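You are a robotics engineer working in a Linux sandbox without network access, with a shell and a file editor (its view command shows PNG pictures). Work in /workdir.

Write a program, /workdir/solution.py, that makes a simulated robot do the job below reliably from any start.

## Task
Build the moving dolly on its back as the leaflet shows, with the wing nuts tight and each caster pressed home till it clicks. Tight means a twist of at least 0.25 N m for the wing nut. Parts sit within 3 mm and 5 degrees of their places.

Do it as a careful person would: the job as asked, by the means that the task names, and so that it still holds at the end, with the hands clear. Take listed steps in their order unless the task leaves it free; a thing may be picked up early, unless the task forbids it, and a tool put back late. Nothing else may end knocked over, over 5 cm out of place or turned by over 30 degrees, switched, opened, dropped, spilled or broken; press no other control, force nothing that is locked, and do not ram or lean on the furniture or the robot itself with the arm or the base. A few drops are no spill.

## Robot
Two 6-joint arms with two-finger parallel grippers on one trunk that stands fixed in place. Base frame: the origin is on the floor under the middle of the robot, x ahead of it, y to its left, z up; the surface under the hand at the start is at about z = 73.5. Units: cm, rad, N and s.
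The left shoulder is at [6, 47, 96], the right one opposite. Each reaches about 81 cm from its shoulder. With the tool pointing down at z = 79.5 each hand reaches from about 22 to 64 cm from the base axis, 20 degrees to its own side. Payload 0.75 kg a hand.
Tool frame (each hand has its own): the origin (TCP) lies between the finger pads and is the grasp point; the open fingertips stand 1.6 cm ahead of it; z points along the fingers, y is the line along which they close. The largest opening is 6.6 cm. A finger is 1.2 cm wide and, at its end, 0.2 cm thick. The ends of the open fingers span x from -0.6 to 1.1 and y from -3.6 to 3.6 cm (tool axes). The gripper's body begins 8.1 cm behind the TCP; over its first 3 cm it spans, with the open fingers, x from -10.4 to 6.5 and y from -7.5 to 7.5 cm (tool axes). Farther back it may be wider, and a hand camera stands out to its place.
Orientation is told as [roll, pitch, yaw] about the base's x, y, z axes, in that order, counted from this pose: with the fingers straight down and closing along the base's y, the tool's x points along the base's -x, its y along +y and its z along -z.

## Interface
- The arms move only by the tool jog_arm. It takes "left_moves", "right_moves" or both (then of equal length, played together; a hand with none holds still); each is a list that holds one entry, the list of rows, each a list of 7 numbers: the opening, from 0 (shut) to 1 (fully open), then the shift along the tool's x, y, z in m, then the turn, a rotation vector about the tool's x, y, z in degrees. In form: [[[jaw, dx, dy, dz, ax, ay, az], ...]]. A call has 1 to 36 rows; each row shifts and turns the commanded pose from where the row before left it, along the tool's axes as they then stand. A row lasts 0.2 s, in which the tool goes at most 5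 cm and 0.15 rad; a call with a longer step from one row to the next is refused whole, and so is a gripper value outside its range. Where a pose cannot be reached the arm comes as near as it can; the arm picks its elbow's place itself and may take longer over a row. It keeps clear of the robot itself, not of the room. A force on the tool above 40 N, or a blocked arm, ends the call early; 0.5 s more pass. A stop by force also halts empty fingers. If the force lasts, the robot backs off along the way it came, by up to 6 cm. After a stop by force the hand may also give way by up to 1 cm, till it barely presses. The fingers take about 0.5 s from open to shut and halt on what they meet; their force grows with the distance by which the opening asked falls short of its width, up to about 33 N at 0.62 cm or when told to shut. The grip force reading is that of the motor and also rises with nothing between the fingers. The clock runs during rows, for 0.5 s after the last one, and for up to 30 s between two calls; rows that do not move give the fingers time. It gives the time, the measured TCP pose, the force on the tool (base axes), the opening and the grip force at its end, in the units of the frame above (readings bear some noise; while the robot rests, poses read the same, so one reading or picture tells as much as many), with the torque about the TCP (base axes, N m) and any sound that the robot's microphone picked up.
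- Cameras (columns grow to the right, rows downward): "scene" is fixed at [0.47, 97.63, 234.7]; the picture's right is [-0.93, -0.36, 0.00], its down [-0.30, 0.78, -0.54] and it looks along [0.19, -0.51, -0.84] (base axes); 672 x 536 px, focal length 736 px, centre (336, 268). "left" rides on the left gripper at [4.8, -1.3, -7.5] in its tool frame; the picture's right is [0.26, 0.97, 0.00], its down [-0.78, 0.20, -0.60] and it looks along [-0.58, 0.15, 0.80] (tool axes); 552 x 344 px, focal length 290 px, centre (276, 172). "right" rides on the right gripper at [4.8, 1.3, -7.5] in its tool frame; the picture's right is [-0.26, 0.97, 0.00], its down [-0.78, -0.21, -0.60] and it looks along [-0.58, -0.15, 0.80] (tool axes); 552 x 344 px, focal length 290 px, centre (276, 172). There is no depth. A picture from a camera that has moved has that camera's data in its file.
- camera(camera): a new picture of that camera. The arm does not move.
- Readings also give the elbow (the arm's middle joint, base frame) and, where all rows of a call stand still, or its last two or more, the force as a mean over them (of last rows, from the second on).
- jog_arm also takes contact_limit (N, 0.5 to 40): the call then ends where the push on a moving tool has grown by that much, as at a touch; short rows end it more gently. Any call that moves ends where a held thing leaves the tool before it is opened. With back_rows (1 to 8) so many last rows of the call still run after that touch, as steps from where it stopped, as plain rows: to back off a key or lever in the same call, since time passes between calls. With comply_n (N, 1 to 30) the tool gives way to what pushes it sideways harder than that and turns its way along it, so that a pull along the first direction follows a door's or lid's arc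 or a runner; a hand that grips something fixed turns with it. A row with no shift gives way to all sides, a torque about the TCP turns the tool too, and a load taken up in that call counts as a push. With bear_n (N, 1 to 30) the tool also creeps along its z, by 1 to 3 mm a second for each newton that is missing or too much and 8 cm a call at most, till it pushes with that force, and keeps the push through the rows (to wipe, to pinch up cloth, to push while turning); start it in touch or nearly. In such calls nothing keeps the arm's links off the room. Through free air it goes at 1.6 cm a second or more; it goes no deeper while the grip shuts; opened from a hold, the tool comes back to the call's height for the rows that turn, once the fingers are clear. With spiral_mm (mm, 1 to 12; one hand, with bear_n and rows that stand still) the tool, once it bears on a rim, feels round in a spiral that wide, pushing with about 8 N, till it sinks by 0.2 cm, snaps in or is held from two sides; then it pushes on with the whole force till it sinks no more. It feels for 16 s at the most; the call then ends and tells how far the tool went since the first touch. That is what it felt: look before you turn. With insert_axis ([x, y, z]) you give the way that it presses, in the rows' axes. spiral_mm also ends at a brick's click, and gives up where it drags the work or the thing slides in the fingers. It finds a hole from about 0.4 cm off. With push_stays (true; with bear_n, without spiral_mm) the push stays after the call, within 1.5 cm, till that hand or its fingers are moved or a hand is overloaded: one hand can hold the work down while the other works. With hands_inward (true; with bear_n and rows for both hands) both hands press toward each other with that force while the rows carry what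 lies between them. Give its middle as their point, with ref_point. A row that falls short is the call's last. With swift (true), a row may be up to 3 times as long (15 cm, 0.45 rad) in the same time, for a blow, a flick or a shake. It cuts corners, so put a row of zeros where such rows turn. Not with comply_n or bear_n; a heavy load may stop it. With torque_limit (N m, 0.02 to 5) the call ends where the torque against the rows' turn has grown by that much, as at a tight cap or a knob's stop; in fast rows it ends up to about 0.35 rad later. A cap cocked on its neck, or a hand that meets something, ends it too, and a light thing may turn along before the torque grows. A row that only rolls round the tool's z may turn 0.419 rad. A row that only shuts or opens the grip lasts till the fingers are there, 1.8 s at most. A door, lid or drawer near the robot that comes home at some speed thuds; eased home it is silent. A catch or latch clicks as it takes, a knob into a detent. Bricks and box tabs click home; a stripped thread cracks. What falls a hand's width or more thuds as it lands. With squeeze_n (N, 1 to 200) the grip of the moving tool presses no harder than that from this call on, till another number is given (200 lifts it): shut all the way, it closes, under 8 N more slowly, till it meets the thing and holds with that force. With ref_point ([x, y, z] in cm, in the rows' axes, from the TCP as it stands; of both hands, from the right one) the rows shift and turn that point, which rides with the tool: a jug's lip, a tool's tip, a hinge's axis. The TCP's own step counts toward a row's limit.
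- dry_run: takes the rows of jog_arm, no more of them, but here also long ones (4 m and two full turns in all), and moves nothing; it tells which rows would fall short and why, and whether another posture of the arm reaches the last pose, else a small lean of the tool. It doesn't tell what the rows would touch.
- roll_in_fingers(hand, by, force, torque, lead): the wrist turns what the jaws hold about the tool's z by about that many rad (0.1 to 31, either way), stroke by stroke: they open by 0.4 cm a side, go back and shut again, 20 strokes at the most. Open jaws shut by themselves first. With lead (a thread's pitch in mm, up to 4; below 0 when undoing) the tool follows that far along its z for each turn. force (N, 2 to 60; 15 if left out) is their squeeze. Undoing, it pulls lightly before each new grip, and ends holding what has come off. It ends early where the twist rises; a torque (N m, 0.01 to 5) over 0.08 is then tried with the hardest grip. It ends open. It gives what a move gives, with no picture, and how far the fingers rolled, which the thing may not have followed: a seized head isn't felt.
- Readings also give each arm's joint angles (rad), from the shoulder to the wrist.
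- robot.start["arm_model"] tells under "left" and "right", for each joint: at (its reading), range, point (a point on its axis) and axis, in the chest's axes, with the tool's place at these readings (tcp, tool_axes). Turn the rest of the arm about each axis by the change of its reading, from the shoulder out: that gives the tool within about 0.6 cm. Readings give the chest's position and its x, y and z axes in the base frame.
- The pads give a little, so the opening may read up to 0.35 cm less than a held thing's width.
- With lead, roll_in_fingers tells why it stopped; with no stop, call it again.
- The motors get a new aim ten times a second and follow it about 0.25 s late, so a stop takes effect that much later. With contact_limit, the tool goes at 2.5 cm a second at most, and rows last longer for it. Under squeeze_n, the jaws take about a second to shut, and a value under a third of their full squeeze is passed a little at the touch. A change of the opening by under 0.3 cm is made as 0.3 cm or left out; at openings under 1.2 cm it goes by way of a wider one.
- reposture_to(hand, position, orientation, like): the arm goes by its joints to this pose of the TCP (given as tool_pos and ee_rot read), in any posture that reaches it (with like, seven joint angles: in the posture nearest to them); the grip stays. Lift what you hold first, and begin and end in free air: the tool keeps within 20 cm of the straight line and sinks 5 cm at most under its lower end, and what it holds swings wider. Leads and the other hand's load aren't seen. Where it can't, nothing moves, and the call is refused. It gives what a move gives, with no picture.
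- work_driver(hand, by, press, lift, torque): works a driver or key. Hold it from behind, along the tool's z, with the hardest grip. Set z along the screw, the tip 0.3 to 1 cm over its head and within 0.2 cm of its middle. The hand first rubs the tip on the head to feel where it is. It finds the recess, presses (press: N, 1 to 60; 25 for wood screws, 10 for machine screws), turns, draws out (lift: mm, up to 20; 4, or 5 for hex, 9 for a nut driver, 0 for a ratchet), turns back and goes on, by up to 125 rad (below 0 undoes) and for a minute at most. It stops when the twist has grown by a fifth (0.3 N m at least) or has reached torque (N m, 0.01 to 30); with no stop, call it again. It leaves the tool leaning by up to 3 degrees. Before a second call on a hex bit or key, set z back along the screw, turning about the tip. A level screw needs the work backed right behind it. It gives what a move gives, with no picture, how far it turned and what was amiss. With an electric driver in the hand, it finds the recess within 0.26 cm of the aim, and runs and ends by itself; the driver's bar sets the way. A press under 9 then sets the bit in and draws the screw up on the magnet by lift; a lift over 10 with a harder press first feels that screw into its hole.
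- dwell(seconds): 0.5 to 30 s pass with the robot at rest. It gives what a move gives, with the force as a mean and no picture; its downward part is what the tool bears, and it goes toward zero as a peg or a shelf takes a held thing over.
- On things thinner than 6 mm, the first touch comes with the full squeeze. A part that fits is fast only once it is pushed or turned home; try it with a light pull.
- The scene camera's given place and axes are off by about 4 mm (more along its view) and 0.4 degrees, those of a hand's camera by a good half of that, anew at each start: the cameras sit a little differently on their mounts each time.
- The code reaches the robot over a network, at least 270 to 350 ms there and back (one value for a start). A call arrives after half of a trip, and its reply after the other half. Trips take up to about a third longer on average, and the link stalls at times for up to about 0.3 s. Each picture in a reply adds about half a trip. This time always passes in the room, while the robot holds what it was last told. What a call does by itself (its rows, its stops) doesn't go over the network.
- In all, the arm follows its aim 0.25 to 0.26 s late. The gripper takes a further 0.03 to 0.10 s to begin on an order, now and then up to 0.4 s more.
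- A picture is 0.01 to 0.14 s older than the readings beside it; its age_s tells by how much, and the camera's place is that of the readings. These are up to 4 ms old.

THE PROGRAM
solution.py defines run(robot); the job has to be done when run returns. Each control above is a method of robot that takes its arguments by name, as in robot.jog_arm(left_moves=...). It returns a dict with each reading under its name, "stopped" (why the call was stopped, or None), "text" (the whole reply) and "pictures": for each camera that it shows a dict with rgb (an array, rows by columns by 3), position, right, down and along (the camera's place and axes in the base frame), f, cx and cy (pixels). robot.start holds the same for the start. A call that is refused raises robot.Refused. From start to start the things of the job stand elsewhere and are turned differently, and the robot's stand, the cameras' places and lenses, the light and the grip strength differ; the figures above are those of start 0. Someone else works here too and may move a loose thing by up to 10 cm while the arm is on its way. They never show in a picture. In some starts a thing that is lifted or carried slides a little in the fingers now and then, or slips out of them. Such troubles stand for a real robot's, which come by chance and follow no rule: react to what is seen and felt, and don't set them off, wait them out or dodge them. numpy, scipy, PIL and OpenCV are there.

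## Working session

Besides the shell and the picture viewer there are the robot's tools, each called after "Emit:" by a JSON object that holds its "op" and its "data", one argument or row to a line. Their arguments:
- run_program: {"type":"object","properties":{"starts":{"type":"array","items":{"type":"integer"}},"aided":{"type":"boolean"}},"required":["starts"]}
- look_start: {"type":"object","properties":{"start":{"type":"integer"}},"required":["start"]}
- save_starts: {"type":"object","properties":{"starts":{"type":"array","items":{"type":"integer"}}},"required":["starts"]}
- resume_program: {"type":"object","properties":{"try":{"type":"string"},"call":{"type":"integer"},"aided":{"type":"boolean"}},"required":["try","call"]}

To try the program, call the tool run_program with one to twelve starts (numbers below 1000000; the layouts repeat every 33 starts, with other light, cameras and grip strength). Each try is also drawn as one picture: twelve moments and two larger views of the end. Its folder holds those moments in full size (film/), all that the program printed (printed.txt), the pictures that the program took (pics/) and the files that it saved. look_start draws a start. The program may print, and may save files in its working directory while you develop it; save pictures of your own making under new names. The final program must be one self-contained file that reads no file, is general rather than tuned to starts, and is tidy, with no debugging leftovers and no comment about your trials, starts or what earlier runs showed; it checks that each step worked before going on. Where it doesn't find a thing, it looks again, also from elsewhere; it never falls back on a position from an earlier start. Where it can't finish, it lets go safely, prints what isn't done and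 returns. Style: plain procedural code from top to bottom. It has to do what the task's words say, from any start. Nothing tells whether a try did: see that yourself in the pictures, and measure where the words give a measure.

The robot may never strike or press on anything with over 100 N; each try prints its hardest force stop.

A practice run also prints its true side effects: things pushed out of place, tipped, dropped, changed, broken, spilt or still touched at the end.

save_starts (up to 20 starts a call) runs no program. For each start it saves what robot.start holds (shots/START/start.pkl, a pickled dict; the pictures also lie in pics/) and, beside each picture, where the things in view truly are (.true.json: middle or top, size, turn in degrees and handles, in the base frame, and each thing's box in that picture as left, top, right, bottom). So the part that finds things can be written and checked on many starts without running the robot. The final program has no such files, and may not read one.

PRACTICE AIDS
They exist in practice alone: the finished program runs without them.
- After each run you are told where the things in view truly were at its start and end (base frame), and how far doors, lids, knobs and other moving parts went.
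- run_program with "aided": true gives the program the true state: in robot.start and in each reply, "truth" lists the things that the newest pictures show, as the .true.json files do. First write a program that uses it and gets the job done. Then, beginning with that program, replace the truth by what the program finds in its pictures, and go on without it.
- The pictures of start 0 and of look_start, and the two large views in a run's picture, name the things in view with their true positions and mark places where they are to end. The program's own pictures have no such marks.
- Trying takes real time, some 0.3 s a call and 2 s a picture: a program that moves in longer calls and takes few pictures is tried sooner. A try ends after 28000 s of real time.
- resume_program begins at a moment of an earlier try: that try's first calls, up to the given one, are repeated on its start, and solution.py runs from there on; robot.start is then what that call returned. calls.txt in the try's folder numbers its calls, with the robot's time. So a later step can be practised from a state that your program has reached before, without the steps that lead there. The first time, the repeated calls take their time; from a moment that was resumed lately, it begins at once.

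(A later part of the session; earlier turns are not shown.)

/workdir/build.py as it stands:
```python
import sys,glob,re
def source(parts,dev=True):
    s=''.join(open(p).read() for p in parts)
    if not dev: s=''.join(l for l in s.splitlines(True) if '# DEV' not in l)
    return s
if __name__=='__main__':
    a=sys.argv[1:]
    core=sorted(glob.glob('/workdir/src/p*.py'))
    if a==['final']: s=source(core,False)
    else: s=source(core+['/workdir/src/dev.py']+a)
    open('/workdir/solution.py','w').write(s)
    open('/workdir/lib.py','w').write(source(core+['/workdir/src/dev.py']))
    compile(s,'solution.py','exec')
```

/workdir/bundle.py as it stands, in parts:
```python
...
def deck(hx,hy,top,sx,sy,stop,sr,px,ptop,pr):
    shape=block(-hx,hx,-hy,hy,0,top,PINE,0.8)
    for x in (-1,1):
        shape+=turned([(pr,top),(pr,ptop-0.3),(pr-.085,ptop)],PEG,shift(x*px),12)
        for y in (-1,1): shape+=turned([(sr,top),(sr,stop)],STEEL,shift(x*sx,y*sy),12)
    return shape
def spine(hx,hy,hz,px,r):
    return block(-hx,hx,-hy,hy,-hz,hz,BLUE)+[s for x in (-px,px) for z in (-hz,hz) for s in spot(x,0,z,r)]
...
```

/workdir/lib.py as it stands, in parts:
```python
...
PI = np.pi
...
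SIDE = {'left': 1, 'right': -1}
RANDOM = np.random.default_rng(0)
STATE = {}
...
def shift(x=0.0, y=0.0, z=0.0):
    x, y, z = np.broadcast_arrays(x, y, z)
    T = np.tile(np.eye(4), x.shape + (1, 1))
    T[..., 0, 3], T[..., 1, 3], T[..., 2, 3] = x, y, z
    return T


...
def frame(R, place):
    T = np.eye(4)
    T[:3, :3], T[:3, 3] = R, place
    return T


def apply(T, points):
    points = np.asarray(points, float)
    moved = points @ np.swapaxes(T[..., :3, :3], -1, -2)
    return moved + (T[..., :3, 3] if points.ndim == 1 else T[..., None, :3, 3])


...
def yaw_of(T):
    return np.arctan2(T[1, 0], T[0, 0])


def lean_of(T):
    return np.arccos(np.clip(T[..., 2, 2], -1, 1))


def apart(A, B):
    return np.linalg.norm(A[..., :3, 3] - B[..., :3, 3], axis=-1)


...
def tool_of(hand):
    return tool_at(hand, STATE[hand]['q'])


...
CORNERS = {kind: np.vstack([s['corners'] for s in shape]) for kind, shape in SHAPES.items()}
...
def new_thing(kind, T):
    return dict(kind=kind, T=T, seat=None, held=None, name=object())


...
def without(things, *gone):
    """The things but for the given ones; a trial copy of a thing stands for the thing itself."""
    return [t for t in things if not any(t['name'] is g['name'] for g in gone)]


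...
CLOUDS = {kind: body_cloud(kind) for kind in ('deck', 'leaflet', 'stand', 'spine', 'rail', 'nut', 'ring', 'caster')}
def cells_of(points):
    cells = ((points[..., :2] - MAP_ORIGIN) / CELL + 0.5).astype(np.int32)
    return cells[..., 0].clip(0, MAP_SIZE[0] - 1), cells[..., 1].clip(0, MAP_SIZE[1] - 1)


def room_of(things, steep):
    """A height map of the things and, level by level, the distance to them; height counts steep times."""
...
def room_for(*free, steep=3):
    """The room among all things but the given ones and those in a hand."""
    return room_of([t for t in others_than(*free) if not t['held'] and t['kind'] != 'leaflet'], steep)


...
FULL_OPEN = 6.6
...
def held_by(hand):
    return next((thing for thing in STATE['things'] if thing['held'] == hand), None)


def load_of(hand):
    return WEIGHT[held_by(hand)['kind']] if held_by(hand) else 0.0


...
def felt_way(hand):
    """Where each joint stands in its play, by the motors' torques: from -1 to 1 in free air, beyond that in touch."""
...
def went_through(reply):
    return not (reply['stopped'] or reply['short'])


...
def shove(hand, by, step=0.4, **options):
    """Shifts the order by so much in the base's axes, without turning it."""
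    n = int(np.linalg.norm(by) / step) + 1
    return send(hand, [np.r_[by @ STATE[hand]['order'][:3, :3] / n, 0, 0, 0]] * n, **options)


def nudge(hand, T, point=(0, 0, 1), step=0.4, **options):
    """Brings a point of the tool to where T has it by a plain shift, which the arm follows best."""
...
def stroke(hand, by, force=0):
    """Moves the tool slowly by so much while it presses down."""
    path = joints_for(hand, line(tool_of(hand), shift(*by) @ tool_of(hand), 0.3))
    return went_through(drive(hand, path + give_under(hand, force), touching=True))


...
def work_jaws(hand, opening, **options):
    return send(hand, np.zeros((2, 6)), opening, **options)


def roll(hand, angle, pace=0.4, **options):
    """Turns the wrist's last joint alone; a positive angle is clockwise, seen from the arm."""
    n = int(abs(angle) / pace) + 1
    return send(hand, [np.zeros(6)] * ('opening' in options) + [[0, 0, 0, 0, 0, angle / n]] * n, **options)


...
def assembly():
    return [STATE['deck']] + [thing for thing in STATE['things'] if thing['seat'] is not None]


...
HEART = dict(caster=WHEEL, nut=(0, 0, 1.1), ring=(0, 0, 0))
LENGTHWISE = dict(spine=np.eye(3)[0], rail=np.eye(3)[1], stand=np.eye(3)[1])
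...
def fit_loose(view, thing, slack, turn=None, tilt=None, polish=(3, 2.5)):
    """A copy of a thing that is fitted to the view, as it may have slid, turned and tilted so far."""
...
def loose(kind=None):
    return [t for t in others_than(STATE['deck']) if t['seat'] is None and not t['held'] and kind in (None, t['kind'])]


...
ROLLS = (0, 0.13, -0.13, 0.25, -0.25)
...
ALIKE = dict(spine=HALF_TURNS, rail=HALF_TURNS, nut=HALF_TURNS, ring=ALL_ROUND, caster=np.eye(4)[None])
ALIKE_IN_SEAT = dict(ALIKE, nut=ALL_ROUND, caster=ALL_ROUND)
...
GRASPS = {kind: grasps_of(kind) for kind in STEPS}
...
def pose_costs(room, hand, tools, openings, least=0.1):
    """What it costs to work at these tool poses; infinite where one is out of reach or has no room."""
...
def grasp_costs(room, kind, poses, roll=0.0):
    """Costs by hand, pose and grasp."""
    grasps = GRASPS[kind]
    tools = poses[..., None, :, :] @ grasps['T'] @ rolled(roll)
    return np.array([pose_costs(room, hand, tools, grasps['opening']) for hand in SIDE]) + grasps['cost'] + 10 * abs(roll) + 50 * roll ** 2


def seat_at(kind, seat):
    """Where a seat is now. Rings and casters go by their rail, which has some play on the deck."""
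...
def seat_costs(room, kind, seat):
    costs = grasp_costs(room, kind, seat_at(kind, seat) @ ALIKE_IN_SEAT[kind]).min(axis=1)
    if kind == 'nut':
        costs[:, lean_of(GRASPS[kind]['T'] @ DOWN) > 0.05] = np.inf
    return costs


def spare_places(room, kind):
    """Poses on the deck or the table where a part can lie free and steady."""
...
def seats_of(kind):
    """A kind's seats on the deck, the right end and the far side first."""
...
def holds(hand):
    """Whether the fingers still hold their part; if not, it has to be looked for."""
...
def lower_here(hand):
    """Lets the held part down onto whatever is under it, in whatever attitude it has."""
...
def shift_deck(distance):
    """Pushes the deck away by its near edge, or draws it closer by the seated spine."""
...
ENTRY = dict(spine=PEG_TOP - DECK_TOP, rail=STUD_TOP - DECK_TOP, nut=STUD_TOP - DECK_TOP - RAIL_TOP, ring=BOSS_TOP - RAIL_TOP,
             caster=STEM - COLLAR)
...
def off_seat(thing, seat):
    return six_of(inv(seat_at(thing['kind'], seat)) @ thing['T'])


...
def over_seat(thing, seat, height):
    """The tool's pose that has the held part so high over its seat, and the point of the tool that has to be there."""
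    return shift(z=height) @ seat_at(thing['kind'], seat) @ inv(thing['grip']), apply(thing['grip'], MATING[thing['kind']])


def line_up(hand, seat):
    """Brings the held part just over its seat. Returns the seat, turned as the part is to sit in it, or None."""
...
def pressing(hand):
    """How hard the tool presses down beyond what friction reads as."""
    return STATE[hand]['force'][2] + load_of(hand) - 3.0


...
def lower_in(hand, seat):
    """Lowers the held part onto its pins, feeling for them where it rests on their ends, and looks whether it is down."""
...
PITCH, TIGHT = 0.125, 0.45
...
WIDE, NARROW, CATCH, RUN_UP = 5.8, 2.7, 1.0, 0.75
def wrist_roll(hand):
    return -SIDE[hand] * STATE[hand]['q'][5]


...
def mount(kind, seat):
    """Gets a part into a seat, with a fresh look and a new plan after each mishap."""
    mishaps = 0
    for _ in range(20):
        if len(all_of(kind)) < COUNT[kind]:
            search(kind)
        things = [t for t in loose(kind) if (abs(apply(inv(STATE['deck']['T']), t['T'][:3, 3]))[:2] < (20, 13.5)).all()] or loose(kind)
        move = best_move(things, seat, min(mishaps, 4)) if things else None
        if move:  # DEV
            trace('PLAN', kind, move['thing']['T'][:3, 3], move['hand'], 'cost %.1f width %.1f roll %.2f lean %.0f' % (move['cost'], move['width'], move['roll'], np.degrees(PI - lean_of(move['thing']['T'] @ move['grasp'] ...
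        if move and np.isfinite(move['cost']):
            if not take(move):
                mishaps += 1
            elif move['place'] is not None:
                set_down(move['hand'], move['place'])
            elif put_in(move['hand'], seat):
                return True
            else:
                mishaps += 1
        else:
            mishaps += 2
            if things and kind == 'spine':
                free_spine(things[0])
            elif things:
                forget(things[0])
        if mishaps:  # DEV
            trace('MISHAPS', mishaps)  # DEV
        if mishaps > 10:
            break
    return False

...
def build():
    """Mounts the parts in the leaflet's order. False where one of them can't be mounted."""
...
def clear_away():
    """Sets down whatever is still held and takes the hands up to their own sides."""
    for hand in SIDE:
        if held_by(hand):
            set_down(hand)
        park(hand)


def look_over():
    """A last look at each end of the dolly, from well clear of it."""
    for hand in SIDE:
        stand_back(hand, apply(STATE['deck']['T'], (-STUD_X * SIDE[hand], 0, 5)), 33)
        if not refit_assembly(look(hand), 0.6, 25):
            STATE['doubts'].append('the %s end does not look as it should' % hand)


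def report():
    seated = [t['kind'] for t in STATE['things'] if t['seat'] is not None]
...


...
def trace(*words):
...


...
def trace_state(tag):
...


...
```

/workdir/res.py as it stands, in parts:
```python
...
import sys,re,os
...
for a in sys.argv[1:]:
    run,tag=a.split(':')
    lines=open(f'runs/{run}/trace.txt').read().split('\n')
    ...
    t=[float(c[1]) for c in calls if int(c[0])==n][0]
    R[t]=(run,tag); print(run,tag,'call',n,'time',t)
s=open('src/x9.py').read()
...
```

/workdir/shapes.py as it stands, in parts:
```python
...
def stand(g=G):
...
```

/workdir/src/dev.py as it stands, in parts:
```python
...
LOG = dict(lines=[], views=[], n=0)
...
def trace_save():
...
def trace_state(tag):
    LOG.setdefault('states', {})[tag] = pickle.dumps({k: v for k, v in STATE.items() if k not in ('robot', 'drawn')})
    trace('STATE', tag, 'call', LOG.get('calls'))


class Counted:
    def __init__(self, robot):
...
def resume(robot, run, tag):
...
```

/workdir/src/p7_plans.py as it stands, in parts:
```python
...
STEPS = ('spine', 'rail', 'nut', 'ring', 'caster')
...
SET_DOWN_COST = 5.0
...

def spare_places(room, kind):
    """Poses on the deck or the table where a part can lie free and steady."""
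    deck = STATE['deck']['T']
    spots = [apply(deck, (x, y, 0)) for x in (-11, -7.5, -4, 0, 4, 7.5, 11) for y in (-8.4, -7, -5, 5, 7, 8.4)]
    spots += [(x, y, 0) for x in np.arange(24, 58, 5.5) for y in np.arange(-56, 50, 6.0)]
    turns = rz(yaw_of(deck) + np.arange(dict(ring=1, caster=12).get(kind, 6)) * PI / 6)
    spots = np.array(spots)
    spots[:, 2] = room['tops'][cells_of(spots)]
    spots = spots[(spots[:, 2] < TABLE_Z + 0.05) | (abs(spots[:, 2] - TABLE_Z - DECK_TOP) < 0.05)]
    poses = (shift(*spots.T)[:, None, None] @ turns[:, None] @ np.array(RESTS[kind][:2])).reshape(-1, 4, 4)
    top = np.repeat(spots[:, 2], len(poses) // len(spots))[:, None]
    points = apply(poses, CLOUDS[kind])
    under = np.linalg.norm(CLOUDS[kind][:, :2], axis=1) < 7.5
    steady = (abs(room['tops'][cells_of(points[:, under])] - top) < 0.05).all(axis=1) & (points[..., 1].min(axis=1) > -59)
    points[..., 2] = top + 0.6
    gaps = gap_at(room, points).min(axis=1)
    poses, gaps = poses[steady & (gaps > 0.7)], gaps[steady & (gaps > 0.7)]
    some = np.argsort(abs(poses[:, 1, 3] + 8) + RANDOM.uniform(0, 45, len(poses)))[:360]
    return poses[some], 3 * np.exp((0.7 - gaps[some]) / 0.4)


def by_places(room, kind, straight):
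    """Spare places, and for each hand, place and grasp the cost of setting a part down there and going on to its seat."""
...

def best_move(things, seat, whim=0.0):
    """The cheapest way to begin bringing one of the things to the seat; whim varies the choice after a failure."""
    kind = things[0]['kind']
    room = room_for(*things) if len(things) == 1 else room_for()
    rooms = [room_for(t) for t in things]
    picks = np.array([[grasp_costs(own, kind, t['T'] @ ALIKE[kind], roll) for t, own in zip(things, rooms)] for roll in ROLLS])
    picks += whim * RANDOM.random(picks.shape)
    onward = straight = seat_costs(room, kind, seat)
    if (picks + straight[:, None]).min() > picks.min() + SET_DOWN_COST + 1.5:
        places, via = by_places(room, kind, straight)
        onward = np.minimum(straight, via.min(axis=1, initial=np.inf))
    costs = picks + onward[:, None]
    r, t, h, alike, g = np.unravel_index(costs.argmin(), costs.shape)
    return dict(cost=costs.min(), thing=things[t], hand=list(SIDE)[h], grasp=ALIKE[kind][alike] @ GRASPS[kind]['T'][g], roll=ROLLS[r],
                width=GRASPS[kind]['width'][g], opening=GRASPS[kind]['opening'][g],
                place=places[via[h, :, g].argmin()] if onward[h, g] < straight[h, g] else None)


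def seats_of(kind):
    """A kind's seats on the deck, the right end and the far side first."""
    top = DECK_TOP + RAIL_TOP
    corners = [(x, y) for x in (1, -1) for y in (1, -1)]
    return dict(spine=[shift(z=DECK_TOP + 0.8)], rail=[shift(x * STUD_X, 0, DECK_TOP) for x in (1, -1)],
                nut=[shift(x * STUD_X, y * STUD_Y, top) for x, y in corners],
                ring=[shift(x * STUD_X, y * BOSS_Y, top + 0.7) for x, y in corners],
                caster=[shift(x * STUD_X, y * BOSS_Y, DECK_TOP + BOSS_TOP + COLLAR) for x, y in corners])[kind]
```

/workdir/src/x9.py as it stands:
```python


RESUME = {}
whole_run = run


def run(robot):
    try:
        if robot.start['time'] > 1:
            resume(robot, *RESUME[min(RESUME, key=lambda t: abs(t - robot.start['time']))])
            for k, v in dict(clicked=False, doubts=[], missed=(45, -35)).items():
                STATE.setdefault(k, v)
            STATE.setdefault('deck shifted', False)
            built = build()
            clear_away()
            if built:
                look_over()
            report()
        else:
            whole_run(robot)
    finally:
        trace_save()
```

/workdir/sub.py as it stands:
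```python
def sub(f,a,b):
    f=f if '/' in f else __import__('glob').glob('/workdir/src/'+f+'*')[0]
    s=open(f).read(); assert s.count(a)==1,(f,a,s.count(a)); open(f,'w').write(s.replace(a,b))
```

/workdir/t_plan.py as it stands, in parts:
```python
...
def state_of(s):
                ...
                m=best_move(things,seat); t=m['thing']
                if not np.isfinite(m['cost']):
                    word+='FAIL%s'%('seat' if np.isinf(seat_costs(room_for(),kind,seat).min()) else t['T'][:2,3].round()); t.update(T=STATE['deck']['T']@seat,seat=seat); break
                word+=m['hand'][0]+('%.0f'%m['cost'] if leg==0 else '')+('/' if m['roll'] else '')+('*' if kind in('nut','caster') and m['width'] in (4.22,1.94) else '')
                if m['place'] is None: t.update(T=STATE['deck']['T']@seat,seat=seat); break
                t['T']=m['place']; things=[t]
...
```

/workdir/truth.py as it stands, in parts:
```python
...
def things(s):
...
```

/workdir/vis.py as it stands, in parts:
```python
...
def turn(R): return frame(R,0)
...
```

```bash
cd /workdir; n=$(grep -n "seat cost inf" runs/023_start17/trace.txt | head -1 | cut -d: -f1); sed -n "$((n-22)),\$p" runs/023_start17/trace.txt | grep -E "^(PLAN|slid|seat cost|moved|lower|down|RETRY|inspect|MISH|tips|STATE)|out of reach" | cut -c1-150
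```

```text
inspect [-0.046, 0.182, 0.063, 0.027, -0.004, -0.012] 0.79/117 astray 0.27
STATE done13 call 816
PLAN caster [ 46.77 -57.21  75.43] right cost 13.6 width 5.0 roll 0.25 lean 40 None
moved [ 0. -0. -0. -0.  0.  0.]
moved [-0.01 -0.01 -0.    0.    0.   -0.  ]
slid 11 [-0.03, 0.06, 0.09, -0.22, -0.0, 0.04]
seat cost inf
seat cost inf
seat cost inf
seat cost inf
slid 1 [0.02, 0.01, -0.03, -0.01, 0.01, -0.0]
moved [-0.24 -0.1   0.09  0.07 -0.02  0.16]
MISHAPS 1
PLAN caster [ 45.97 -26.05  75.39] right cost 8.8 width 5.0 roll 0.00 lean 46 None
moved [ 0.  0. -0.  0.  0. -0.]
moved [ 0.02  0.01 -0.01 -0.   -0.   -0.  ]
slid 1 [0.03, 0.0, 0.0, -0.0, -0.0, 0.0]
seat cost inf
seat cost inf
seat cost inf
seat cost inf
MISHAPS 2
PLAN caster [ 45.76 -26.21  75.39] right cost 8.7 width 5.0 roll 0.00 lean 46 None
moved [-0.  0.  0.  0.  0. -0.]
moved [ 0.04 -0.01 -0.01  0.   -0.   -0.  ]
slid 1 [0.0, -0.0, -0.01, -0.0, -0.0, -0.0]
seat cost 5.9
slid 1 [-0.0, -0.0, 0.02, -0.0, -0.01, -0.0]
slid 1 [-0.0, -0.0, 0.0, 0.0, -0.0, -0.0]
lower [-0.012, -0.26, 2.834, 0.006, 0.003, -0.001] 2.0
lower [-0.053, -0.473, 2.838, 0.0, 0.002, -0.002] 2.7
lower [-0.209, -0.535, 2.556, -0.002, 0.005, -0.002] 2.0
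lower [-0.231, -0.631, 2.488, -0.006, 0.004, -0.004] 2.5
lower [-0.288, -0.472, 1.62, 0.004, 0.005, -0.004] 1.3
lower [-0.22, -0.612, 1.565, -0.006, 0.009, 0.002] 7.6
lower [-0.189, -0.401, 0.698, -0.0, -0.0, -0.008] -0.5
slid 1 [-0.05, -0.01, -0.14, -0.03, -0.04, 0.03]
down [-0.128, -0.102, 0.768, 0.044, -0.005, -0.033] 0.9
STATE caster14 in call 870
   r1877 [46.49 16.52 83.69] off[0.83 1.44 5.00] w4.83/30 F[0 2 14] Mz0.04 [1.9 2.4] right hand out of reach, approached as far as the arm can: row 1 
inspect [0.031, -0.011, 0.197, 0.002, 0.0, -0.033] 0.73/156 astray 0.20
inspect [-0.161, 0.277, 0.367, 0.009, 0.021, -0.057] 0.86/158 astray 0.53
tips left 0.1315953347528201 0.0
STATE done14 call 893
PLAN caster [ 24.9  -55.31  75.53] right cost 15.7 width 5.0 roll 0.25 lean 40 None
moved [ 0.   -0.01 -0.   -0.   -0.    0.  ]
moved [-0.01 -0.    0.01 -0.   -0.    0.  ]
slid 11 [-0.01, 0.06, 0.07, -0.16, 0.03, 0.12]
seat cost 2.3
slid 1 [-0.02, -0.01, 0.05, -0.0, -0.0, -0.0]
slid 1 [-0.0, -0.0, 0.0, 0.0, -0.0, -0.0]
lower [0.08, -0.183, 2.772, -0.012, -0.007, 0.002] 3.1
lower [0.09, -0.291, 2.795, -0.019, -0.008, 0.003] 5.2
lower [0.274, -0.883, 2.585, -0.018, -0.009, -0.041] 6.5
lower [0.416, -1.011, 2.338, -0.023, -0.001, -0.035] 4.2
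slid 11 [-0.0, 0.03, -0.08, -0.01, -0.36, -0.11]
down [-0.269, -0.292, 2.867, 0.288, 0.155, 0.121] 3.42
RETRY
seat cost inf
seat cost inf
seat cost inf
slid 1 [-0.0, 0.01, -0.01, -0.0, 0.01, -0.0]
moved [-0.45 -0.17  0.2   0.05  0.05  0.17]
MISHAPS 1
PLAN caster [ 40.61 -32.57  75.35] right cost 7.1 width 5.0 roll 0.00 lean 46 None
moved [ 0. -0. -0.  0. -0.  0.]
moved [ 0.02 -0.01  0.    0.   -0.    0.  ]
slid 1 [-0.02, 0.0, 0.03, 0.01, -0.0, -0.0]
seat cost 2.2
slid 1 [-0.01, -0.01, 0.03, 0.0, -0.01, -0.0]
slid 1 [-0.0, 0.0, 0.0, -0.0, 0.0, 0.0]
lower [-0.091, -0.015, 2.527, -0.008, -0.007, -0.003] 1.8
lower [-0.052, -0.123, 2.361, -0.015, -0.013, -0.006] 0.7
lower [0.049, -0.001, 1.385, -0.005, -0.012, 0.003] -0.1
lower [0.035, 0.003, 0.498, -0.005, -0.009, 0.001] -1.1
slid 1 [0.01, 0.0, -0.03, -0.01, -0.01, -0.01]
down [-0.099, 0.108, 0.637, 0.002, 0.006, -0.002] 0.66
STATE caster15 in call 945
inspect [-0.043, 0.047, 0.118, 0.001, 0.001, -0.006] 0.75/136 astray 0.14
inspect [-0.043, 0.131, 0.2, -0.001, 0.016, 0.001] 0.76/136 astray 0.27
STATE done15 call 953
```

```bash
cd /workdir; cp -r src old/src_023; cat > /tmp/e.py <<'E'
import sys; sys.path.insert(0,'/workdir')
from sub import sub
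# --- descent in short stages
sub('p8','''    for height in (0.5, 0.35, 0.25):
        if np.hypot(*(apply(tool_of(hand), point) - apply(T, point))[:2]) > 0.07:
            nudge(hand, over_seat(thing, seat, ENTRY[kind] + height)[0], point)
''','''    for height in (0.4, 0.3, 0.22, 0.15):
        off = apply(tool_of(hand), point) - apply(over_seat(thing, seat, ENTRY[kind])[0], point)
        if np.hypot(*off[:2]) > 0.07 or off[2] > 0.5:
            nudge(hand, over_seat(thing, seat, ENTRY[kind] + height)[0], point)
''')
# --- nut start with a pull test
sub('p8','''def start_nut(hand, seat):
    """Sets the held nut on its stud and gives it the first turn. Returns how high it should stand."""
    nut = held_by(hand)
''','''def resists_pull(hand):
    """Whether the held part stays down under a light pull."""
    ease(hand)
    low = tool_of(hand)[2, 3]
    stroke(hand, (0, 0, 0.2))
    for _ in range(8):
        trace('pull', round(tool_of(hand)[2, 3] - low, 2), felt_way(hand)[1:3])  # DEV
        if tool_of(hand)[2, 3] > low + 0.6 or felt_way(hand)[1:3].mean() < -1.4:
            break
        shove(hand, np.array([0, 0, 0.2]), 0.1, touching=True)
    resists = tool_of(hand)[2, 3] <= low + 0.6
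    ease(hand)
    return resists


def start_nut(hand, seat):
    """Sets the held nut on its stud and gives it the first turn. True where it has caught the thread."""
    nut = held_by(hand)
''')
sub('p8','''    roll(hand, min(PI + 0.6, 2.9 - wrist_roll(hand)), 0.25, touching=True)
    trace('started', off_seat(nut, seat).round(3).tolist(), round(pressing(hand), 1))  # DEV
    nut['held'] = None
    ease(hand)
    work_jaws(hand, WIDE)
''','''    if np.hypot(*off_seat(nut, seat)[:2]) > 0.22 or pressing(hand) > 18:
        return False
    roll(hand, min(PI + 0.6, 2.9 - wrist_roll(hand)), 0.25, touching=True)
    trace('started', off_seat(nut, seat).round(3).tolist(), round(pressing(hand), 1))  # DEV
    return resists_pull(hand) and holds(hand)
''')
sub('p8','''    height, tight = ENTRY['nut'] - PITCH / 2, False
''','''    height, tight, nut['held'] = ENTRY['nut'] - PITCH / 2, False, None
    work_jaws(hand, WIDE)
''')
sub('p9','''(kind == 'nut' or lower_in(hand, turned)):''','''(start_nut if kind == 'nut' else lower_in)(hand, turned):''')
sub('p9','''        start_nut(hand, turned)
        if not screw_down''','''        if not screw_down''')
sub('p9','''        turned = line_up(hand, seat)
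''','''        turned = line_up(hand, seat)
        trace_state('%s%d over' % (kind, len(assembly())))  # DEV
''')
# --- closed-loop sliding
sub('p5','''def ease(hand):''','''def haul(hand, by, force=0):
    """Moves the tool by so much against a drag, adding to the order what the soft joints give way."""
    goal = tool_of(hand)[:3, 3] + by
    for _ in range(16):
        rest = goal - tool_of(hand)[:3, 3]
        if force:
            rest[2] = 0.03 * (pressing(hand) - force)
        if np.hypot(*rest[:2]) < 0.3 or np.hypot(*STATE[hand]['force'][:2]) > 30:
            break
        if not went_through(shove(hand, rest / max(np.linalg.norm(rest), 1), 0.3, touching=True)):
            break


def ease(hand):''')
sub('p8','''def pressing(hand):
    """How hard the tool presses down beyond what friction reads as."""
    return STATE[hand]['force'][2] + load_of(hand) - 3.0


''','')
sub('p5','''def give_under(hand, force):''','''def pressing(hand):
    """How hard the tool presses down beyond what friction reads as."""
    return STATE[hand]['force'][2] + load_of(hand) - 3.0


def give_under(hand, force):''')
sub('p8','''        stroke(hand, by, force)
        ease(hand)''','''        haul(hand, by, force)
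        ease(hand)''')
sub('p8','''        spine['T'] = shift(*by * 0.7) @ spine['T']''','''        spine['T'] = shift(*by * 0.9) @ spine['T']''')
sub('p9','''    room = room_of([], 3)
    if max(seat_costs(room, 'nut', seat).min() for seat in seats_of('nut')) > 2:
        shift_deck(-3.3)
''','''    room, start = room_of([], 3), STATE['deck']['T']
    for _ in range(3):
        allowed = 4.0 - apart(start, STATE['deck']['T'])
        if allowed > 1 and max(seat_costs(room, 'nut', seat).min() for seat in seats_of('nut')) > 5:
            shift_deck(-min(allowed, 3.2))
''')
# --- seats weigh more than picks
sub('p7','''    costs = grasp_costs(room, kind, seat_at(kind, seat) @ ALIKE_IN_SEAT[kind]).min(axis=1)
''','''    """Costs by hand and grasp. The pose counts more than at a pick, as the arm has to press there."""
    costs = 2.5 * grasp_costs(room, kind, seat_at(kind, seat) @ ALIKE_IN_SEAT[kind]).min(axis=1) - 1.5 * GRASPS[kind]['cost']
''')
# --- set down
sub('p8','''    kind, costs = thing['kind'], np.array([np.inf])
    for places in ([] if place is None else [place[None]]) + [spare_places(room, kind)[0]]:
        places = (places[:, None] @ ALIKE[kind]).reshape(-1, 4, 4)
        costs = pose_costs(room, hand, places @ inv(thing['grip']), min(thing['width'] + 0.8, FULL_OPEN), -0.1)
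        if np.isfinite(costs.min()):
            break
    else:
        return lower_here(hand)
    place = places[costs.argmin()]
''','''    places, costs = spare_places(room, thing['kind'])
    if place is not None:
        places, costs = np.vstack([[place], places]), np.r_[-20, costs]
    places = places[:, None] @ ALIKE[thing['kind']]
    costs = costs[:, None] + pose_costs(room, hand, places @ inv(thing['grip']), min(thing['width'] + 0.8, FULL_OPEN), -0.1)
    if np.isinf(costs.min(initial=np.inf)):
        return lower_here(hand)
    place = places.reshape(-1, 4, 4)[costs.argmin()]
''')
# --- tumbled things rest on what is under them
sub('p6b','''def tumbled(view, kind, pose, shows):''','''def sunk(T, kind, tops):
    """How deep the points of a thing would lie in what is under it."""
    points = apply(T, CLOUDS[kind])
    return tops[cells_of(points)] - points[:, 2]


def tumbled(view, kind, pose, shows, tops):''')
sub('p6b','''    for quaternion in RANDOM.normal(size=(dict(caster=260, nut=120, ring=25)[kind], 4)):
        T = frame(Rotation.from_quat(quaternion).as_matrix(), 0) @ shift(*np.negative(HEART[kind]))
        z = top - apply(T, CORNERS[kind])[:, 2].min()
        if kind != 'caster' or T[2, 2] > -0.5:
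            trials.append(fit_loose(view, new_thing(kind, shift(*(eye + ray * (z - eye[2]) / ray[2])) @ T), 0.5, 0.25, 0.25, ()))
''','''    for k, quaternion in enumerate(RANDOM.normal(size=(dict(caster=300, nut=150, ring=30)[kind], 4))):
        T = frame(Rotation.from_quat(quaternion).as_matrix(), 0) @ shift(*np.negative(HEART[kind]))
        T = shift(*(eye + ray * (top - apply(T, CORNERS[kind])[:, 2].min() - eye[2]) / ray[2])) @ T
        for _ in range(2 * (k % 2)):
            T = shift(*ray * sunk(T, kind, tops).max() / ray[2]) @ T
        if kind != 'caster' or T[2, 2] > -0.5:
            trials.append(fit_loose(view, new_thing(kind, T), 0.5, 0.25, 0.25, ()))
''')
sub('p6b','''        points = apply(T, CLOUDS[kind])
        lift = (tops[cells_of(points)] - points[:, 2]).max()
        trials.append(new_thing(kind, shift(*(eye - T[:3, 3]) * lift / (eye[2] - T[2, 3])) @ T))''','''        trials.append(new_thing(kind, shift(*(eye - T[:3, 3]) * sunk(T, kind, tops).max() / (eye[2] - T[2, 3])) @ T))''')
sub('p6b','''tumbled(view, kind, pose, shows & ~hidden)''','''tumbled(view, kind, pose, shows & ~hidden, tops)''')
sub('p6b','''            if good and kind in LENGTHWISE:''','''            if good and kind in HEART:
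                good = (sunk(best['T'], kind, tops) > 0.7).mean() < 0.35
            if good and kind in LENGTHWISE:''')
E
python3 /tmp/e.py && python3 build.py src/x9.py && grep -n "^STATE" runs/023_start0/trace.txt | head -8; grep -n "^STATE" runs/023_start19/trace.txt | head; grep -n "^STATE" runs/023_start17/trace.txt | head -3; python3 t_plan.py 17 15 19 0
```

```text
269:STATE surveyed call 83
322:STATE spine1 in call 105
332:STATE done1 call 109
411:STATE rail2 in call 145
421:STATE done2 call 149
478:STATE rail3 in call 173
488:STATE done3 call 177
527:STATE nut4 in call 194
331:STATE surveyed call 79
379:STATE spine1 in call 97
410:STATE done1 call 114
471:STATE rail2 in call 139
481:STATE done2 call 143
540:STATE rail3 in call 168
550:STATE done3 call 172
275:STATE surveyed call 85
426:STATE spine1 in call 167
436:STATE done1 call 171
17 FAIL[19.  1.] | l7r l3 | r1 r1 r7l r7l | r1 r1 r8l r7 | r1 l5 r14/ r16/ | 18s
15 r5/ | l6r l1 | r1 r2 r8l r9l | r1 r1 r7l r3 | r1 r9/ r14/ r27/l/ | 18s
19 l1 | l7r l1 | FAILseat r1 r7l r10l | r4 r0 r7l r7l | r3 r8/ r27l/ r24l | 23s
0 l8/ | l6r l1 | r1 r1 r9l FAIL[ 44. -25.] | r1 r1 r7l r7 | r0 r10/ r21l/ r24r/ | 23s
```

```bash
cd /workdir; cat > /tmp/c.py <<'E'
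import sys; sys.path.insert(0,'/workdir')
from t_plan import *
STATE.update(state_of(0))
for t in STATE['things']: print(t['kind'],t['T'][:3,3],round(np.degrees(yaw_of(t['T']))),round(np.degrees(lean_of(t['T']))))
for kind in ('spine','rail'):
    for seat in seats_of(kind): loose(kind)[0].update(T=STATE['deck']['T']@seat,seat=seat)
for t in loose('nut'):
    room=room_for(t)
    print(t['T'][:2,3],[grasp_costs(room,'nut',t['T']@ALIKE['nut'],r).min().round(1) for r in ROLLS])
for seat in seats_of('nut'): print(seat_costs(room_for(),'nut',seat).min(axis=1))
E
python3 /tmp/c.py; grep -E "^(found|rejected|FORGET)" runs/023_start0/trace.txt | head -30 | cut -c1-120
```

```text
deck [41.34 -0.   73.5 ] -87 0
leaflet [63.67 -1.75 73.5 ] -8 0
spine [22.3   0.52 74.29] -88 0
rail [38.48 25.47 73.43] 90 0
rail [44.8  42.68 73.5 ] 11 0
stand [ 42.18 -42.84  73.57] 90 0
ring [ 48.24 -54.69  74.18] 108 0
ring [ 62.35 -37.    74.2 ] 158 0
caster [ 38.85 -32.56  75.47] 2 95
caster [ 38.48 -42.87  76.92] 89 0
caster [ 43.76 -31.56  75.65] 139 99
nut [ 50.1  -24.25  73.5 ] -166 0
nut [ 30.59 -29.11  73.5 ] 99 0
ring [ 35.38 -51.69  74.2 ] 171 0
caster [ 30.69 -55.82  75.73] 57 102
nut [ 22.24 -44.31  73.5 ] 13 0
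ring [ 23.72 -34.86  74.2 ] 151 0
nut [ 43.7  -24.56  73.51] -126 0
[ 50.1  -24.25] [np.float64(0.2), np.float64(3.4), np.float64(3.5), np.float64(7.7), np.float64(7.8)]
[ 30.59 -29.11] [np.float64(0.7), np.float64(3.7), np.float64(3.6), np.float64(7.6), np.float64(7.7)]
[ 22.24 -44.31] [np.float64(2.2), np.float64(6.8), np.float64(6.9), np.float64(10.3), np.float64(10.2)]
[ 43.7  -24.56] [np.float64(inf), np.float64(inf), np.float64(inf), np.float64(inf), np.float64(inf)]
[ inf 0.45]
[ inf 0.57]
[0.49  inf]
[0.64  inf]
found deck [43.71  0.83 73.5 ] score 1.41 match 0.95 seen 381 doubt 0.13 lean 1
found leaflet [65.94 -1.11 73.53] score 1.24 match 0.99 seen 86 doubt 0.24 lean 0
rejected stand [39.13 26.34 73.5 ] score 0.75 match 0.32 seen 168 doubt 0.12 lean 0
found spine [22.25  0.35 74.26] score 1.32 match 1.00 seen 198 doubt 0.17 lean 0
rejected rail [46.44 33.01 73.52] score 0.53 match 0.11 seen 255 doubt 0.11 lean 0
rejected nut [47.42 31.88 74.43] score 1.26 match 0.66 seen 57 doubt 0.12 lean 51
rejected nut [25.86 23.72 75.19] score 1.09 match 0.63 seen 55 doubt 0.19 lean 78
rejected caster [19.44 10.46 77.27] score 0.55 match 0.52 seen 82 doubt 0.19 lean 90
rejected stand [45.35 44.55 73.5 ] score 0.93 match 0.30 seen 161 doubt 0.13 lean 0
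rejected stand [36.83 24.67 73.6 ] score 0.73 match 0.35 seen 170 doubt 0.18 lean 0
found rail [38.31 25.32 73.52] score 0.80 match 0.77 seen 323 doubt 0.13 lean 1
rejected nut [46.95 43.5  74.19] score 1.09 match 0.67 seen 59 doubt 0.19 lean 10
rejected nut [47.97 39.52 75.16] score 0.96 match 0.51 seen 34 doubt 0.23 lean 75
rejected nut [48.95 37.24 75.86] score 0.93 match 0.45 seen 43 doubt 0.21 lean 100
rejected nut [47.31 47.86 76.23] score 0.85 match 0.46 seen 40 doubt 0.18 lean 105
rejected stand [39.17 26.   73.5 ] score 0.80 match 0.41 seen 91 doubt 0.21 lean 0
rejected stand [38.63 24.05 73.54] score 0.77 match 0.26 seen 86 doubt 0.19 lean 0
rejected stand [45.03 44.54 73.51] score 0.58 match 0.34 seen 125 doubt 0.13 lean 0
rejected nut [48.18 36.86 74.58] score 1.03 match 0.49 seen 42 doubt 0.19 lean 78
rejected nut [48.37 41.12 75.39] score 0.99 match 0.54 seen 36 doubt 0.13 lean 86
rejected nut [39.12 28.09 75.82] score 0.99 match 0.52 seen 48 doubt 0.22 lean 127
rejected nut [46.44 29.67 74.84] score 1.10 match 0.65 seen 70 doubt 0.19 lean 67
rejected nut [47.86 43.96 74.82] score 0.88 match 0.49 seen 59 doubt 0.12 lean 75
rejected nut [46.64 45.12 73.51] score 0.81 match 0.44 seen 53 doubt 0.09 lean 0
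found rail [44.53 42.48 73.42] score 1.24 match 0.95 seen 310 doubt 0.08 lean 0
rejected nut [37.88 28.72 74.61] score 1.03 match 0.69 seen 72 doubt 0.24 lean 51
rejected caster [71.31 13.89 75.56] score 0.70 match 0.05 seen 69 doubt 0.38 lean 93
found stand [ 42.14 -42.93  73.55] score 1.08 match 0.88 seen 129 doubt 0.08 lean 0
found ring [ 48.25 -54.67  74.18] score 1.50 match 0.99 seen 66 doubt 0.07 lean 0
found ring [ 62.27 -37.03  74.2 ] score 1.50 match 0.98 seen 64 doubt 0.16 lean 0
```

View /workdir/start0/pics/000_scene.png

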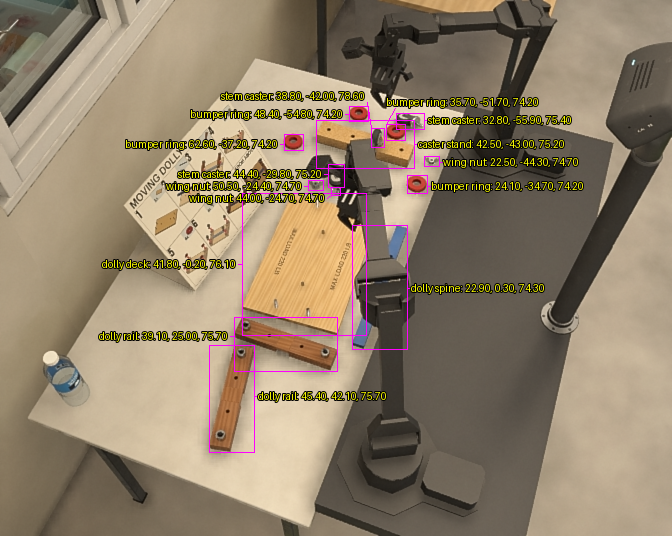

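```bash
cd /workdir; cat > /tmp/e.py <<'E'
import sys; sys.path.insert(0,'/workdir')
from sub import sub
s=open('/workdir/src/p7_plans.py').read()
a=s.index('def best_move'); b=s.index('def seats_of')
s=s[:a]+'''def pick_costs(things, whim):
    """Costs by roll, thing, hand, like pose and grasp; whim varies them after a failure."""
    kind, rooms = things[0]['kind'], [room_for(t) for t in things]
    costs = np.array([[grasp_costs(room, kind, t['T'] @ ALIKE[kind], roll) for t, room in zip(things, rooms)] for roll in ROLLS])
    return costs + whim * RANDOM.random(costs.shape)


def cheapest(things, picks, straight, places, via):
    """The cheapest move: a pick, then straight to the seat or to one of the places."""
    onward = np.minimum(straight, via.min(axis=1, initial=np.inf))
    costs, kind = picks + onward[:, None], things[0]['kind']
    r, t, h, alike, g = np.unravel_index(costs.argmin(), costs.shape)
    return dict(cost=costs.min(), thing=things[t], hand=list(SIDE)[h], grasp=ALIKE[kind][alike] @ GRASPS[kind]['T'][g], roll=ROLLS[r],
                width=GRASPS[kind]['width'][g], opening=GRASPS[kind]['opening'][g],
                place=places[via[h, :, g].argmin()] if onward[h, g] < straight[h, g] else None)


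def best_move(things, seat, whim=0.0):
    """The cheapest way to begin bringing one of the things to the seat."""
    kind, room, picks = things[0]['kind'], room_for(*things) if len(things) == 1 else room_for(), pick_costs(things, whim)
    straight = seat_costs(room, kind, seat)
    places, via = [], straight[:, None][:, :0]
    if (picks + straight[:, None]).min() > picks.min() + SET_DOWN_COST + 1.5:
        places, via = by_places(room, kind, straight)
    return cheapest(things, picks, straight, places, via)


def gap_between(a, b):
    return cKDTree(apply(a['T'], CLOUDS[a['kind']])[:, :2]).query(apply(b['T'], CLOUDS[b['kind']])[:, :2])[0].min()


def clearing_move(things, whim):
    """A way to take the part that crowds one of the things most to a free place on the table, or None."""
    gaps = [(min(gap_between(other, t) for t in things if t is not other), other)
            for other in loose() if other['kind'] in STEPS and without(things, other)]
    for gap, other in sorted((pair for pair in gaps if pair[0] < 4), key=lambda pair: pair[0]):
        kind, room = other['kind'], room_for(other)
        places, costs = spare_places(room, kind, crowded=things)
        via = grasp_costs(room, kind, places[:, None] @ ALIKE[kind]).min(axis=2) + costs[:, None]
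        move = cheapest([other], pick_costs([other], whim), np.full((2, via.shape[2]), np.inf), places, via)
        if np.isfinite(move['cost']):
            return move
    return None


'''+s[b:]
open('/workdir/src/p7_plans.py','w').write(s)
sub('p7','''def spare_places(room, kind):
    """Poses on the deck or the table where a part can lie free and steady."""''','''def spare_places(room, kind, crowded=()):
    """Poses on the deck or the table where a part can lie free and steady; given crowded things, well away from them and the deck."""''')
sub('p7','''    spots[:, 2] = room['tops'][cells_of(spots)]
''','''    for thing in crowded:
        spots = spots[(np.hypot(*(spots - thing['T'][:3, 3])[:, :2].T) > 11) & (abs(apply(inv(deck), spots)[:, :2]) > (27, 19)).any(axis=1)]
    spots[:, 2] = room['tops'][cells_of(spots)]
''')
sub('p9','''        if move:  # DEV
''','''        if move and (np.isinf(move['cost']) or mishaps in (5, 6)):
            move = clearing_move(things, min(mishaps, 4)) or move
        if move:  # DEV
''')
sub('p9',"trace('PLAN', kind,","trace('PLAN', move['thing']['kind'],")
sub('/workdir/t_plan.py','''                if not np.isfinite(m['cost']):
''','''                if not np.isfinite(m['cost']):
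                    c=clearing_move(things,0)
                    if c: word+='(%s %s%.0f %s)'%(c['thing']['kind'],c['hand'][0],c['cost'],c['place'][:2,3].round()); c['thing']['T']=c['place']; continue
''')
E
python3 /tmp/e.py && python3 build.py src/x9.py && python3 t_plan.py 0 15 3 12
```

```text
0 l8/ | l6r l1 | r1 r1 r9l (caster r3 [ 57. -32.])rl | r1 r1 r7l r7 | r0 r9/ r23l/ r11/ | 25s
15 r5/ | l6r l1 | r1 r2 r8l r9l | r1 r1 r7l r3 | r1 r9/ r14/ r29/r/ | 21s
3 l2 | l6r l1 | r1 r1 r7l r18/l | r2 r1 r7l r8l | r1 r8/ r21l/ r22l/ | 24s
12 l3 | l6r l1 | r3 r1 r8l r14l | r3 r1 r7l r10l | r12/ r12/ r20l/ r21r/ | 28s
```

```bash
cd /workdir; cat > /tmp/e.py <<'E'
import sys; sys.path.insert(0,'/workdir')
from sub import sub
sub('p9','''        if move and (np.isinf(move['cost']) or mishaps in (5, 6)):
            move = clearing_move(things, min(mishaps, 4)) or move
''','''        if move and (np.isinf(move['cost']) or mishaps == 4):
            move, mishaps = clearing_move(things, min(mishaps, 4)) or move, mishaps + 1
''')
sub('p9','''        else:
            mishaps += 2
''','''        else:
            mishaps += 1 if things else 2
''')
sub('/workdir/src/dev.py','''    trace('STATE', tag, 'call', LOG.get('calls'))
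''','''    trace('STATE', tag, 'call', LOG.get('calls'))
    if tag == LOG.get('stop'):
        raise StopIteration
''')
open('/workdir/src/x9.py','w').write('''

RESUME = {}
whole_run = run


def run(robot):
    try:
        if robot.start['time'] > 1:
            name, tag, LOG['stop'] = RESUME[min(RESUME, key=lambda t: abs(t - robot.start['time']))]
            resume(robot, name, tag)
            built = build()
            clear_away()
            if built:
                look_over()
            report()
        else:
            whole_run(robot)
    except StopIteration:
        pass
    finally:
        trace_save()
''')
sub('/workdir/res.py',"run,tag=a.split(':')","run,tag,stop=(a+':').split(':')[:3]")
sub('/workdir/res.py',"R[t]=(run,tag)","R[t]=(run,tag,stop)")
E
python3 /tmp/e.py; python3 res.py 023_start0:done3:done5 023_start19:surveyed:done1 023_start17:surveyed:done1
```

```text
023_start0 done3 call 177 time 409.8
023_start19 surveyed call 79 time 286.3
023_start17 surveyed call 85 time 241.6
```

Emit:
{"op": "resume_program", "data": {
  "try": "023_start0",
  "call": 177,
  "aided": true
}}

```text
start 0: the program ran to its end; ended at 797 s after 182 calls; force stops 0; side effects: none; picture: runs/024_start0/film.png
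truly, at the start (base frame, cm): dolly deck middle [41.8, -0.2, 76.1], turned -87.0 degrees; dolly spine middle [22.9, 0.3, 74.3], turned -89.0 degrees; dolly rail middle [39.1, 25.0, 75.7], turned -90.0 degrees; dolly rail middle [45.4, 42.1, 75.7], turned -168.0 degrees; bumper ring middle [24.1, -34.7, 74.2], turned -90.0 degrees; bumper ring middle [35.7, -51.7, 74.2], turned 115.0 degrees; bumper ring middle [48.4, -54.8, 74.2], turned 92.0 degrees; bumper ring middle [62.6, -37.2, 74.2], turned -143.0 degrees; stem caster middle [40.3, -34.2, 75.1], turned 1.0 degrees; wing nut middle [22.5, -44.3, 74.7], turned -167.0 degrees; stem caster middle [38.8, -42.0, 78.6], turned 90.0 degrees; wing nut middle [44.0, -24.7, 74.7], turned 53.0 degrees; stem caster middle [32.8, -55.9, 75.4], turned 57.0 degrees; wing nut middle [50.5, -24.4, 74.7], turned -166.0 degrees; stem caster middle [44.4, -29.8, 75.2], turned 138.0 degrees; caster stand middle [42.5, -43.0, 75.2], turned -90.0 degrees
truly, at the end (base frame, cm): dolly deck middle [41.9, -0.2, 76.1], turned -87.0 degrees; dolly spine middle [41.9, -0.3, 76.1], turned 93.0 degrees; dolly rail middle [42.8, -16.9, 77.5], turned 93.0 degrees; dolly rail middle [40.9, 16.4, 77.5], turned -87.0 degrees; bumper ring middle [24.1, -34.7, 74.2], turned -90.0 degrees; bumper ring middle [35.7, -51.7, 74.2], turned 115.0 degrees; bumper ring middle [48.4, -54.8, 74.2], turned 92.0 degrees; bumper ring middle [62.6, -37.2, 74.2], turned -143.0 degrees; wing nut middle [38.6, -17.0, 79.3], turned 75.0 degrees; stem caster middle [40.3, -34.2, 75.1], turned 1.0 degrees; wing nut middle [22.5, -44.3, 74.7], turned -167.0 degrees; stem caster middle [38.8, -42.0, 78.6], turned 90.0 degrees; wing nut middle [44.0, -24.7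, 74.7], turned 53.0 degrees; stem caster middle [32.8, -55.9, 75.4], turned 57.0 degrees; wing nut middle [47.0, -16.6, 79.3], turned -91.0 degrees; stem caster middle [44.4, -29.8, 75.2], turned 138.0 degrees
```

Emit:
{"op": "resume_program", "data": {
  "try": "023_start19",
  "call": 79,
  "aided": true
}}

```text
start 19: the program ran to its end; ended at 371 s after 48 calls; force stops 0; side effects: none; picture: runs/025_start19/film.png
truly, at the start (base frame, cm): dolly deck middle [48.6, 10.6, 76.1], turned -94.0 degrees; dolly spine middle [27.3, 6.0, 74.3], turned -92.0 degrees; dolly rail middle [48.8, 35.9, 75.7], turned -87.0 degrees; dolly rail middle [47.1, 53.6, 75.7], turned 25.0 degrees; bumper ring middle [34.6, -24.2, 74.2], turned -90.0 degrees; bumper ring middle [42.9, -24.5, 74.2], turned -85.0 degrees; bumper ring middle [44.4, -16.1, 74.2], turned 76.0 degrees; bumper ring middle [54.2, -15.2, 74.2], turned 116.0 degrees; wing nut middle [34.8, -17.1, 74.7], turned -164.0 degrees; stem caster middle [36.4, -32.0, 78.6], turned 90.0 degrees; wing nut middle [42.9, -41.0, 74.7], turned 164.0 degrees; stem caster middle [51.9, -23.4, 75.1], turned -107.0 degrees; wing nut middle [32.6, -40.6, 74.7], turned 8.0 degrees; stem caster middle [69.2, -24.8, 75.1], turned -138.0 degrees; wing nut middle [61.2, -16.8, 74.7], turned 86.0 degrees; stem caster middle [73.3, -34.6, 75.1], turned 8.0 degrees
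truly, at the end (base frame, cm): dolly deck middle [45.3, 10.6, 76.1], turned -94.0 degrees; dolly spine middle [45.2, 10.6, 76.1], turned -94.0 degrees; dolly rail middle [48.8, 35.9, 75.7], turned -87.0 degrees; dolly rail middle [47.1, 53.6, 75.7], turned 25.0 degrees; bumper ring middle [34.6, -24.2, 74.2], turned -90.0 degrees; bumper ring middle [42.9, -24.5, 74.2], turned -85.0 degrees; bumper ring middle [44.4, -16.1, 74.2], turned 76.0 degrees; bumper ring middle [54.2, -15.2, 74.2], turned 116.0 degrees; wing nut middle [34.8, -17.1, 74.7], turned -164.0 degrees; stem caster middle [36.4, -32.0, 78.6], turned 90.0 degrees; wing nut middle [42.9, -41.0, 74.7], turned 164.0 degrees; stem caster middle [51.9, -23.4, 75.1], turned -107.0 degrees; wing nut middle [32.6, -40.6, 74.7], turned 8.0 degrees; stem caster middle [69.2, -24.8, 75.1], turned -138.0 degrees; wing nut middle [61.2, -16.8, 74.7], turned 86.0 degrees; stem caster middle [73.3, -34.6, 75.1], turned 8.0 degrees
```

Emit:
{"op": "resume_program", "data": {
  "try": "023_start17",
  "call": 85,
  "aided": true
}}

```text
start 17: the program ran to its end; ended at 431 s after 101 calls; force stops 0; side effects: none; picture: runs/026_start17/film.png
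truly, at the start (base frame, cm): dolly deck middle [36.1, -0.3, 76.1], turned -91.0 degrees; dolly spine middle [18.4, 1.7, 74.3], turned -90.0 degrees; dolly rail middle [39.2, 26.4, 75.7], turned 96.0 degrees; dolly rail middle [31.2, 37.9, 75.7], turned -76.0 degrees; bumper ring middle [21.0, -33.4, 74.2], turned -73.0 degrees; bumper ring middle [29.2, -33.8, 74.2], turned -101.0 degrees; bumper ring middle [44.9, -33.8, 74.2], turned -89.0 degrees; bumper ring middle [67.1, -36.1, 74.2], turned -48.0 degrees; wing nut middle [25.0, -26.2, 74.7], turned 4.0 degrees; stem caster middle [26.4, -42.0, 78.6], turned 90.0 degrees; wing nut middle [32.6, -25.1, 74.7], turned -78.0 degrees; stem caster middle [34.8, -51.5, 75.1], turned -17.0 degrees; stem caster middle [23.9, -53.2, 75.1], turned 180.0 degrees; wing nut middle [55.3, -30.5, 74.7], turned 55.0 degrees; stem caster middle [46.0, -55.2, 75.1], turned 175.0 degrees; caster stand middle [37.5, -43.0, 75.2], turned -90.0 degrees
truly, at the end (base frame, cm): dolly deck middle [39.7, -0.3, 76.1], turned -92.0 degrees; dolly spine middle [39.6, -0.3, 76.1], turned -92.0 degrees; dolly rail middle [39.2, 26.4, 75.7], turned 96.0 degrees; dolly rail middle [31.2, 37.9, 75.7], turned -76.0 degrees; bumper ring middle [21.0, -33.4, 74.2], turned -73.0 degrees; bumper ring middle [29.2, -33.8, 74.2], turned -101.0 degrees; bumper ring middle [44.9, -33.8, 74.2], turned -89.0 degrees; bumper ring middle [67.1, -36.1, 74.2], turned -48.0 degrees; wing nut middle [25.0, -26.2, 74.7], turned 4.0 degrees; stem caster middle [26.4, -42.0, 78.6], turned 90.0 degrees; wing nut middle [32.6, -25.1, 74.7], turned -78.0 degrees; stem caster middle [34.8, -51.5, 75.1], turned -17.0 degrees; wing nut middle [48.9, -25.2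, 74.7], turned -74.0 degrees; stem caster middle [23.9, -53.2, 75.1], turned 180.0 degrees; stem caster middle [46.0, -55.2, 75.1], turned 175.0 degrees; leaflet middle [65.8, -1.0, 86.8], turned -96.0 degrees
```

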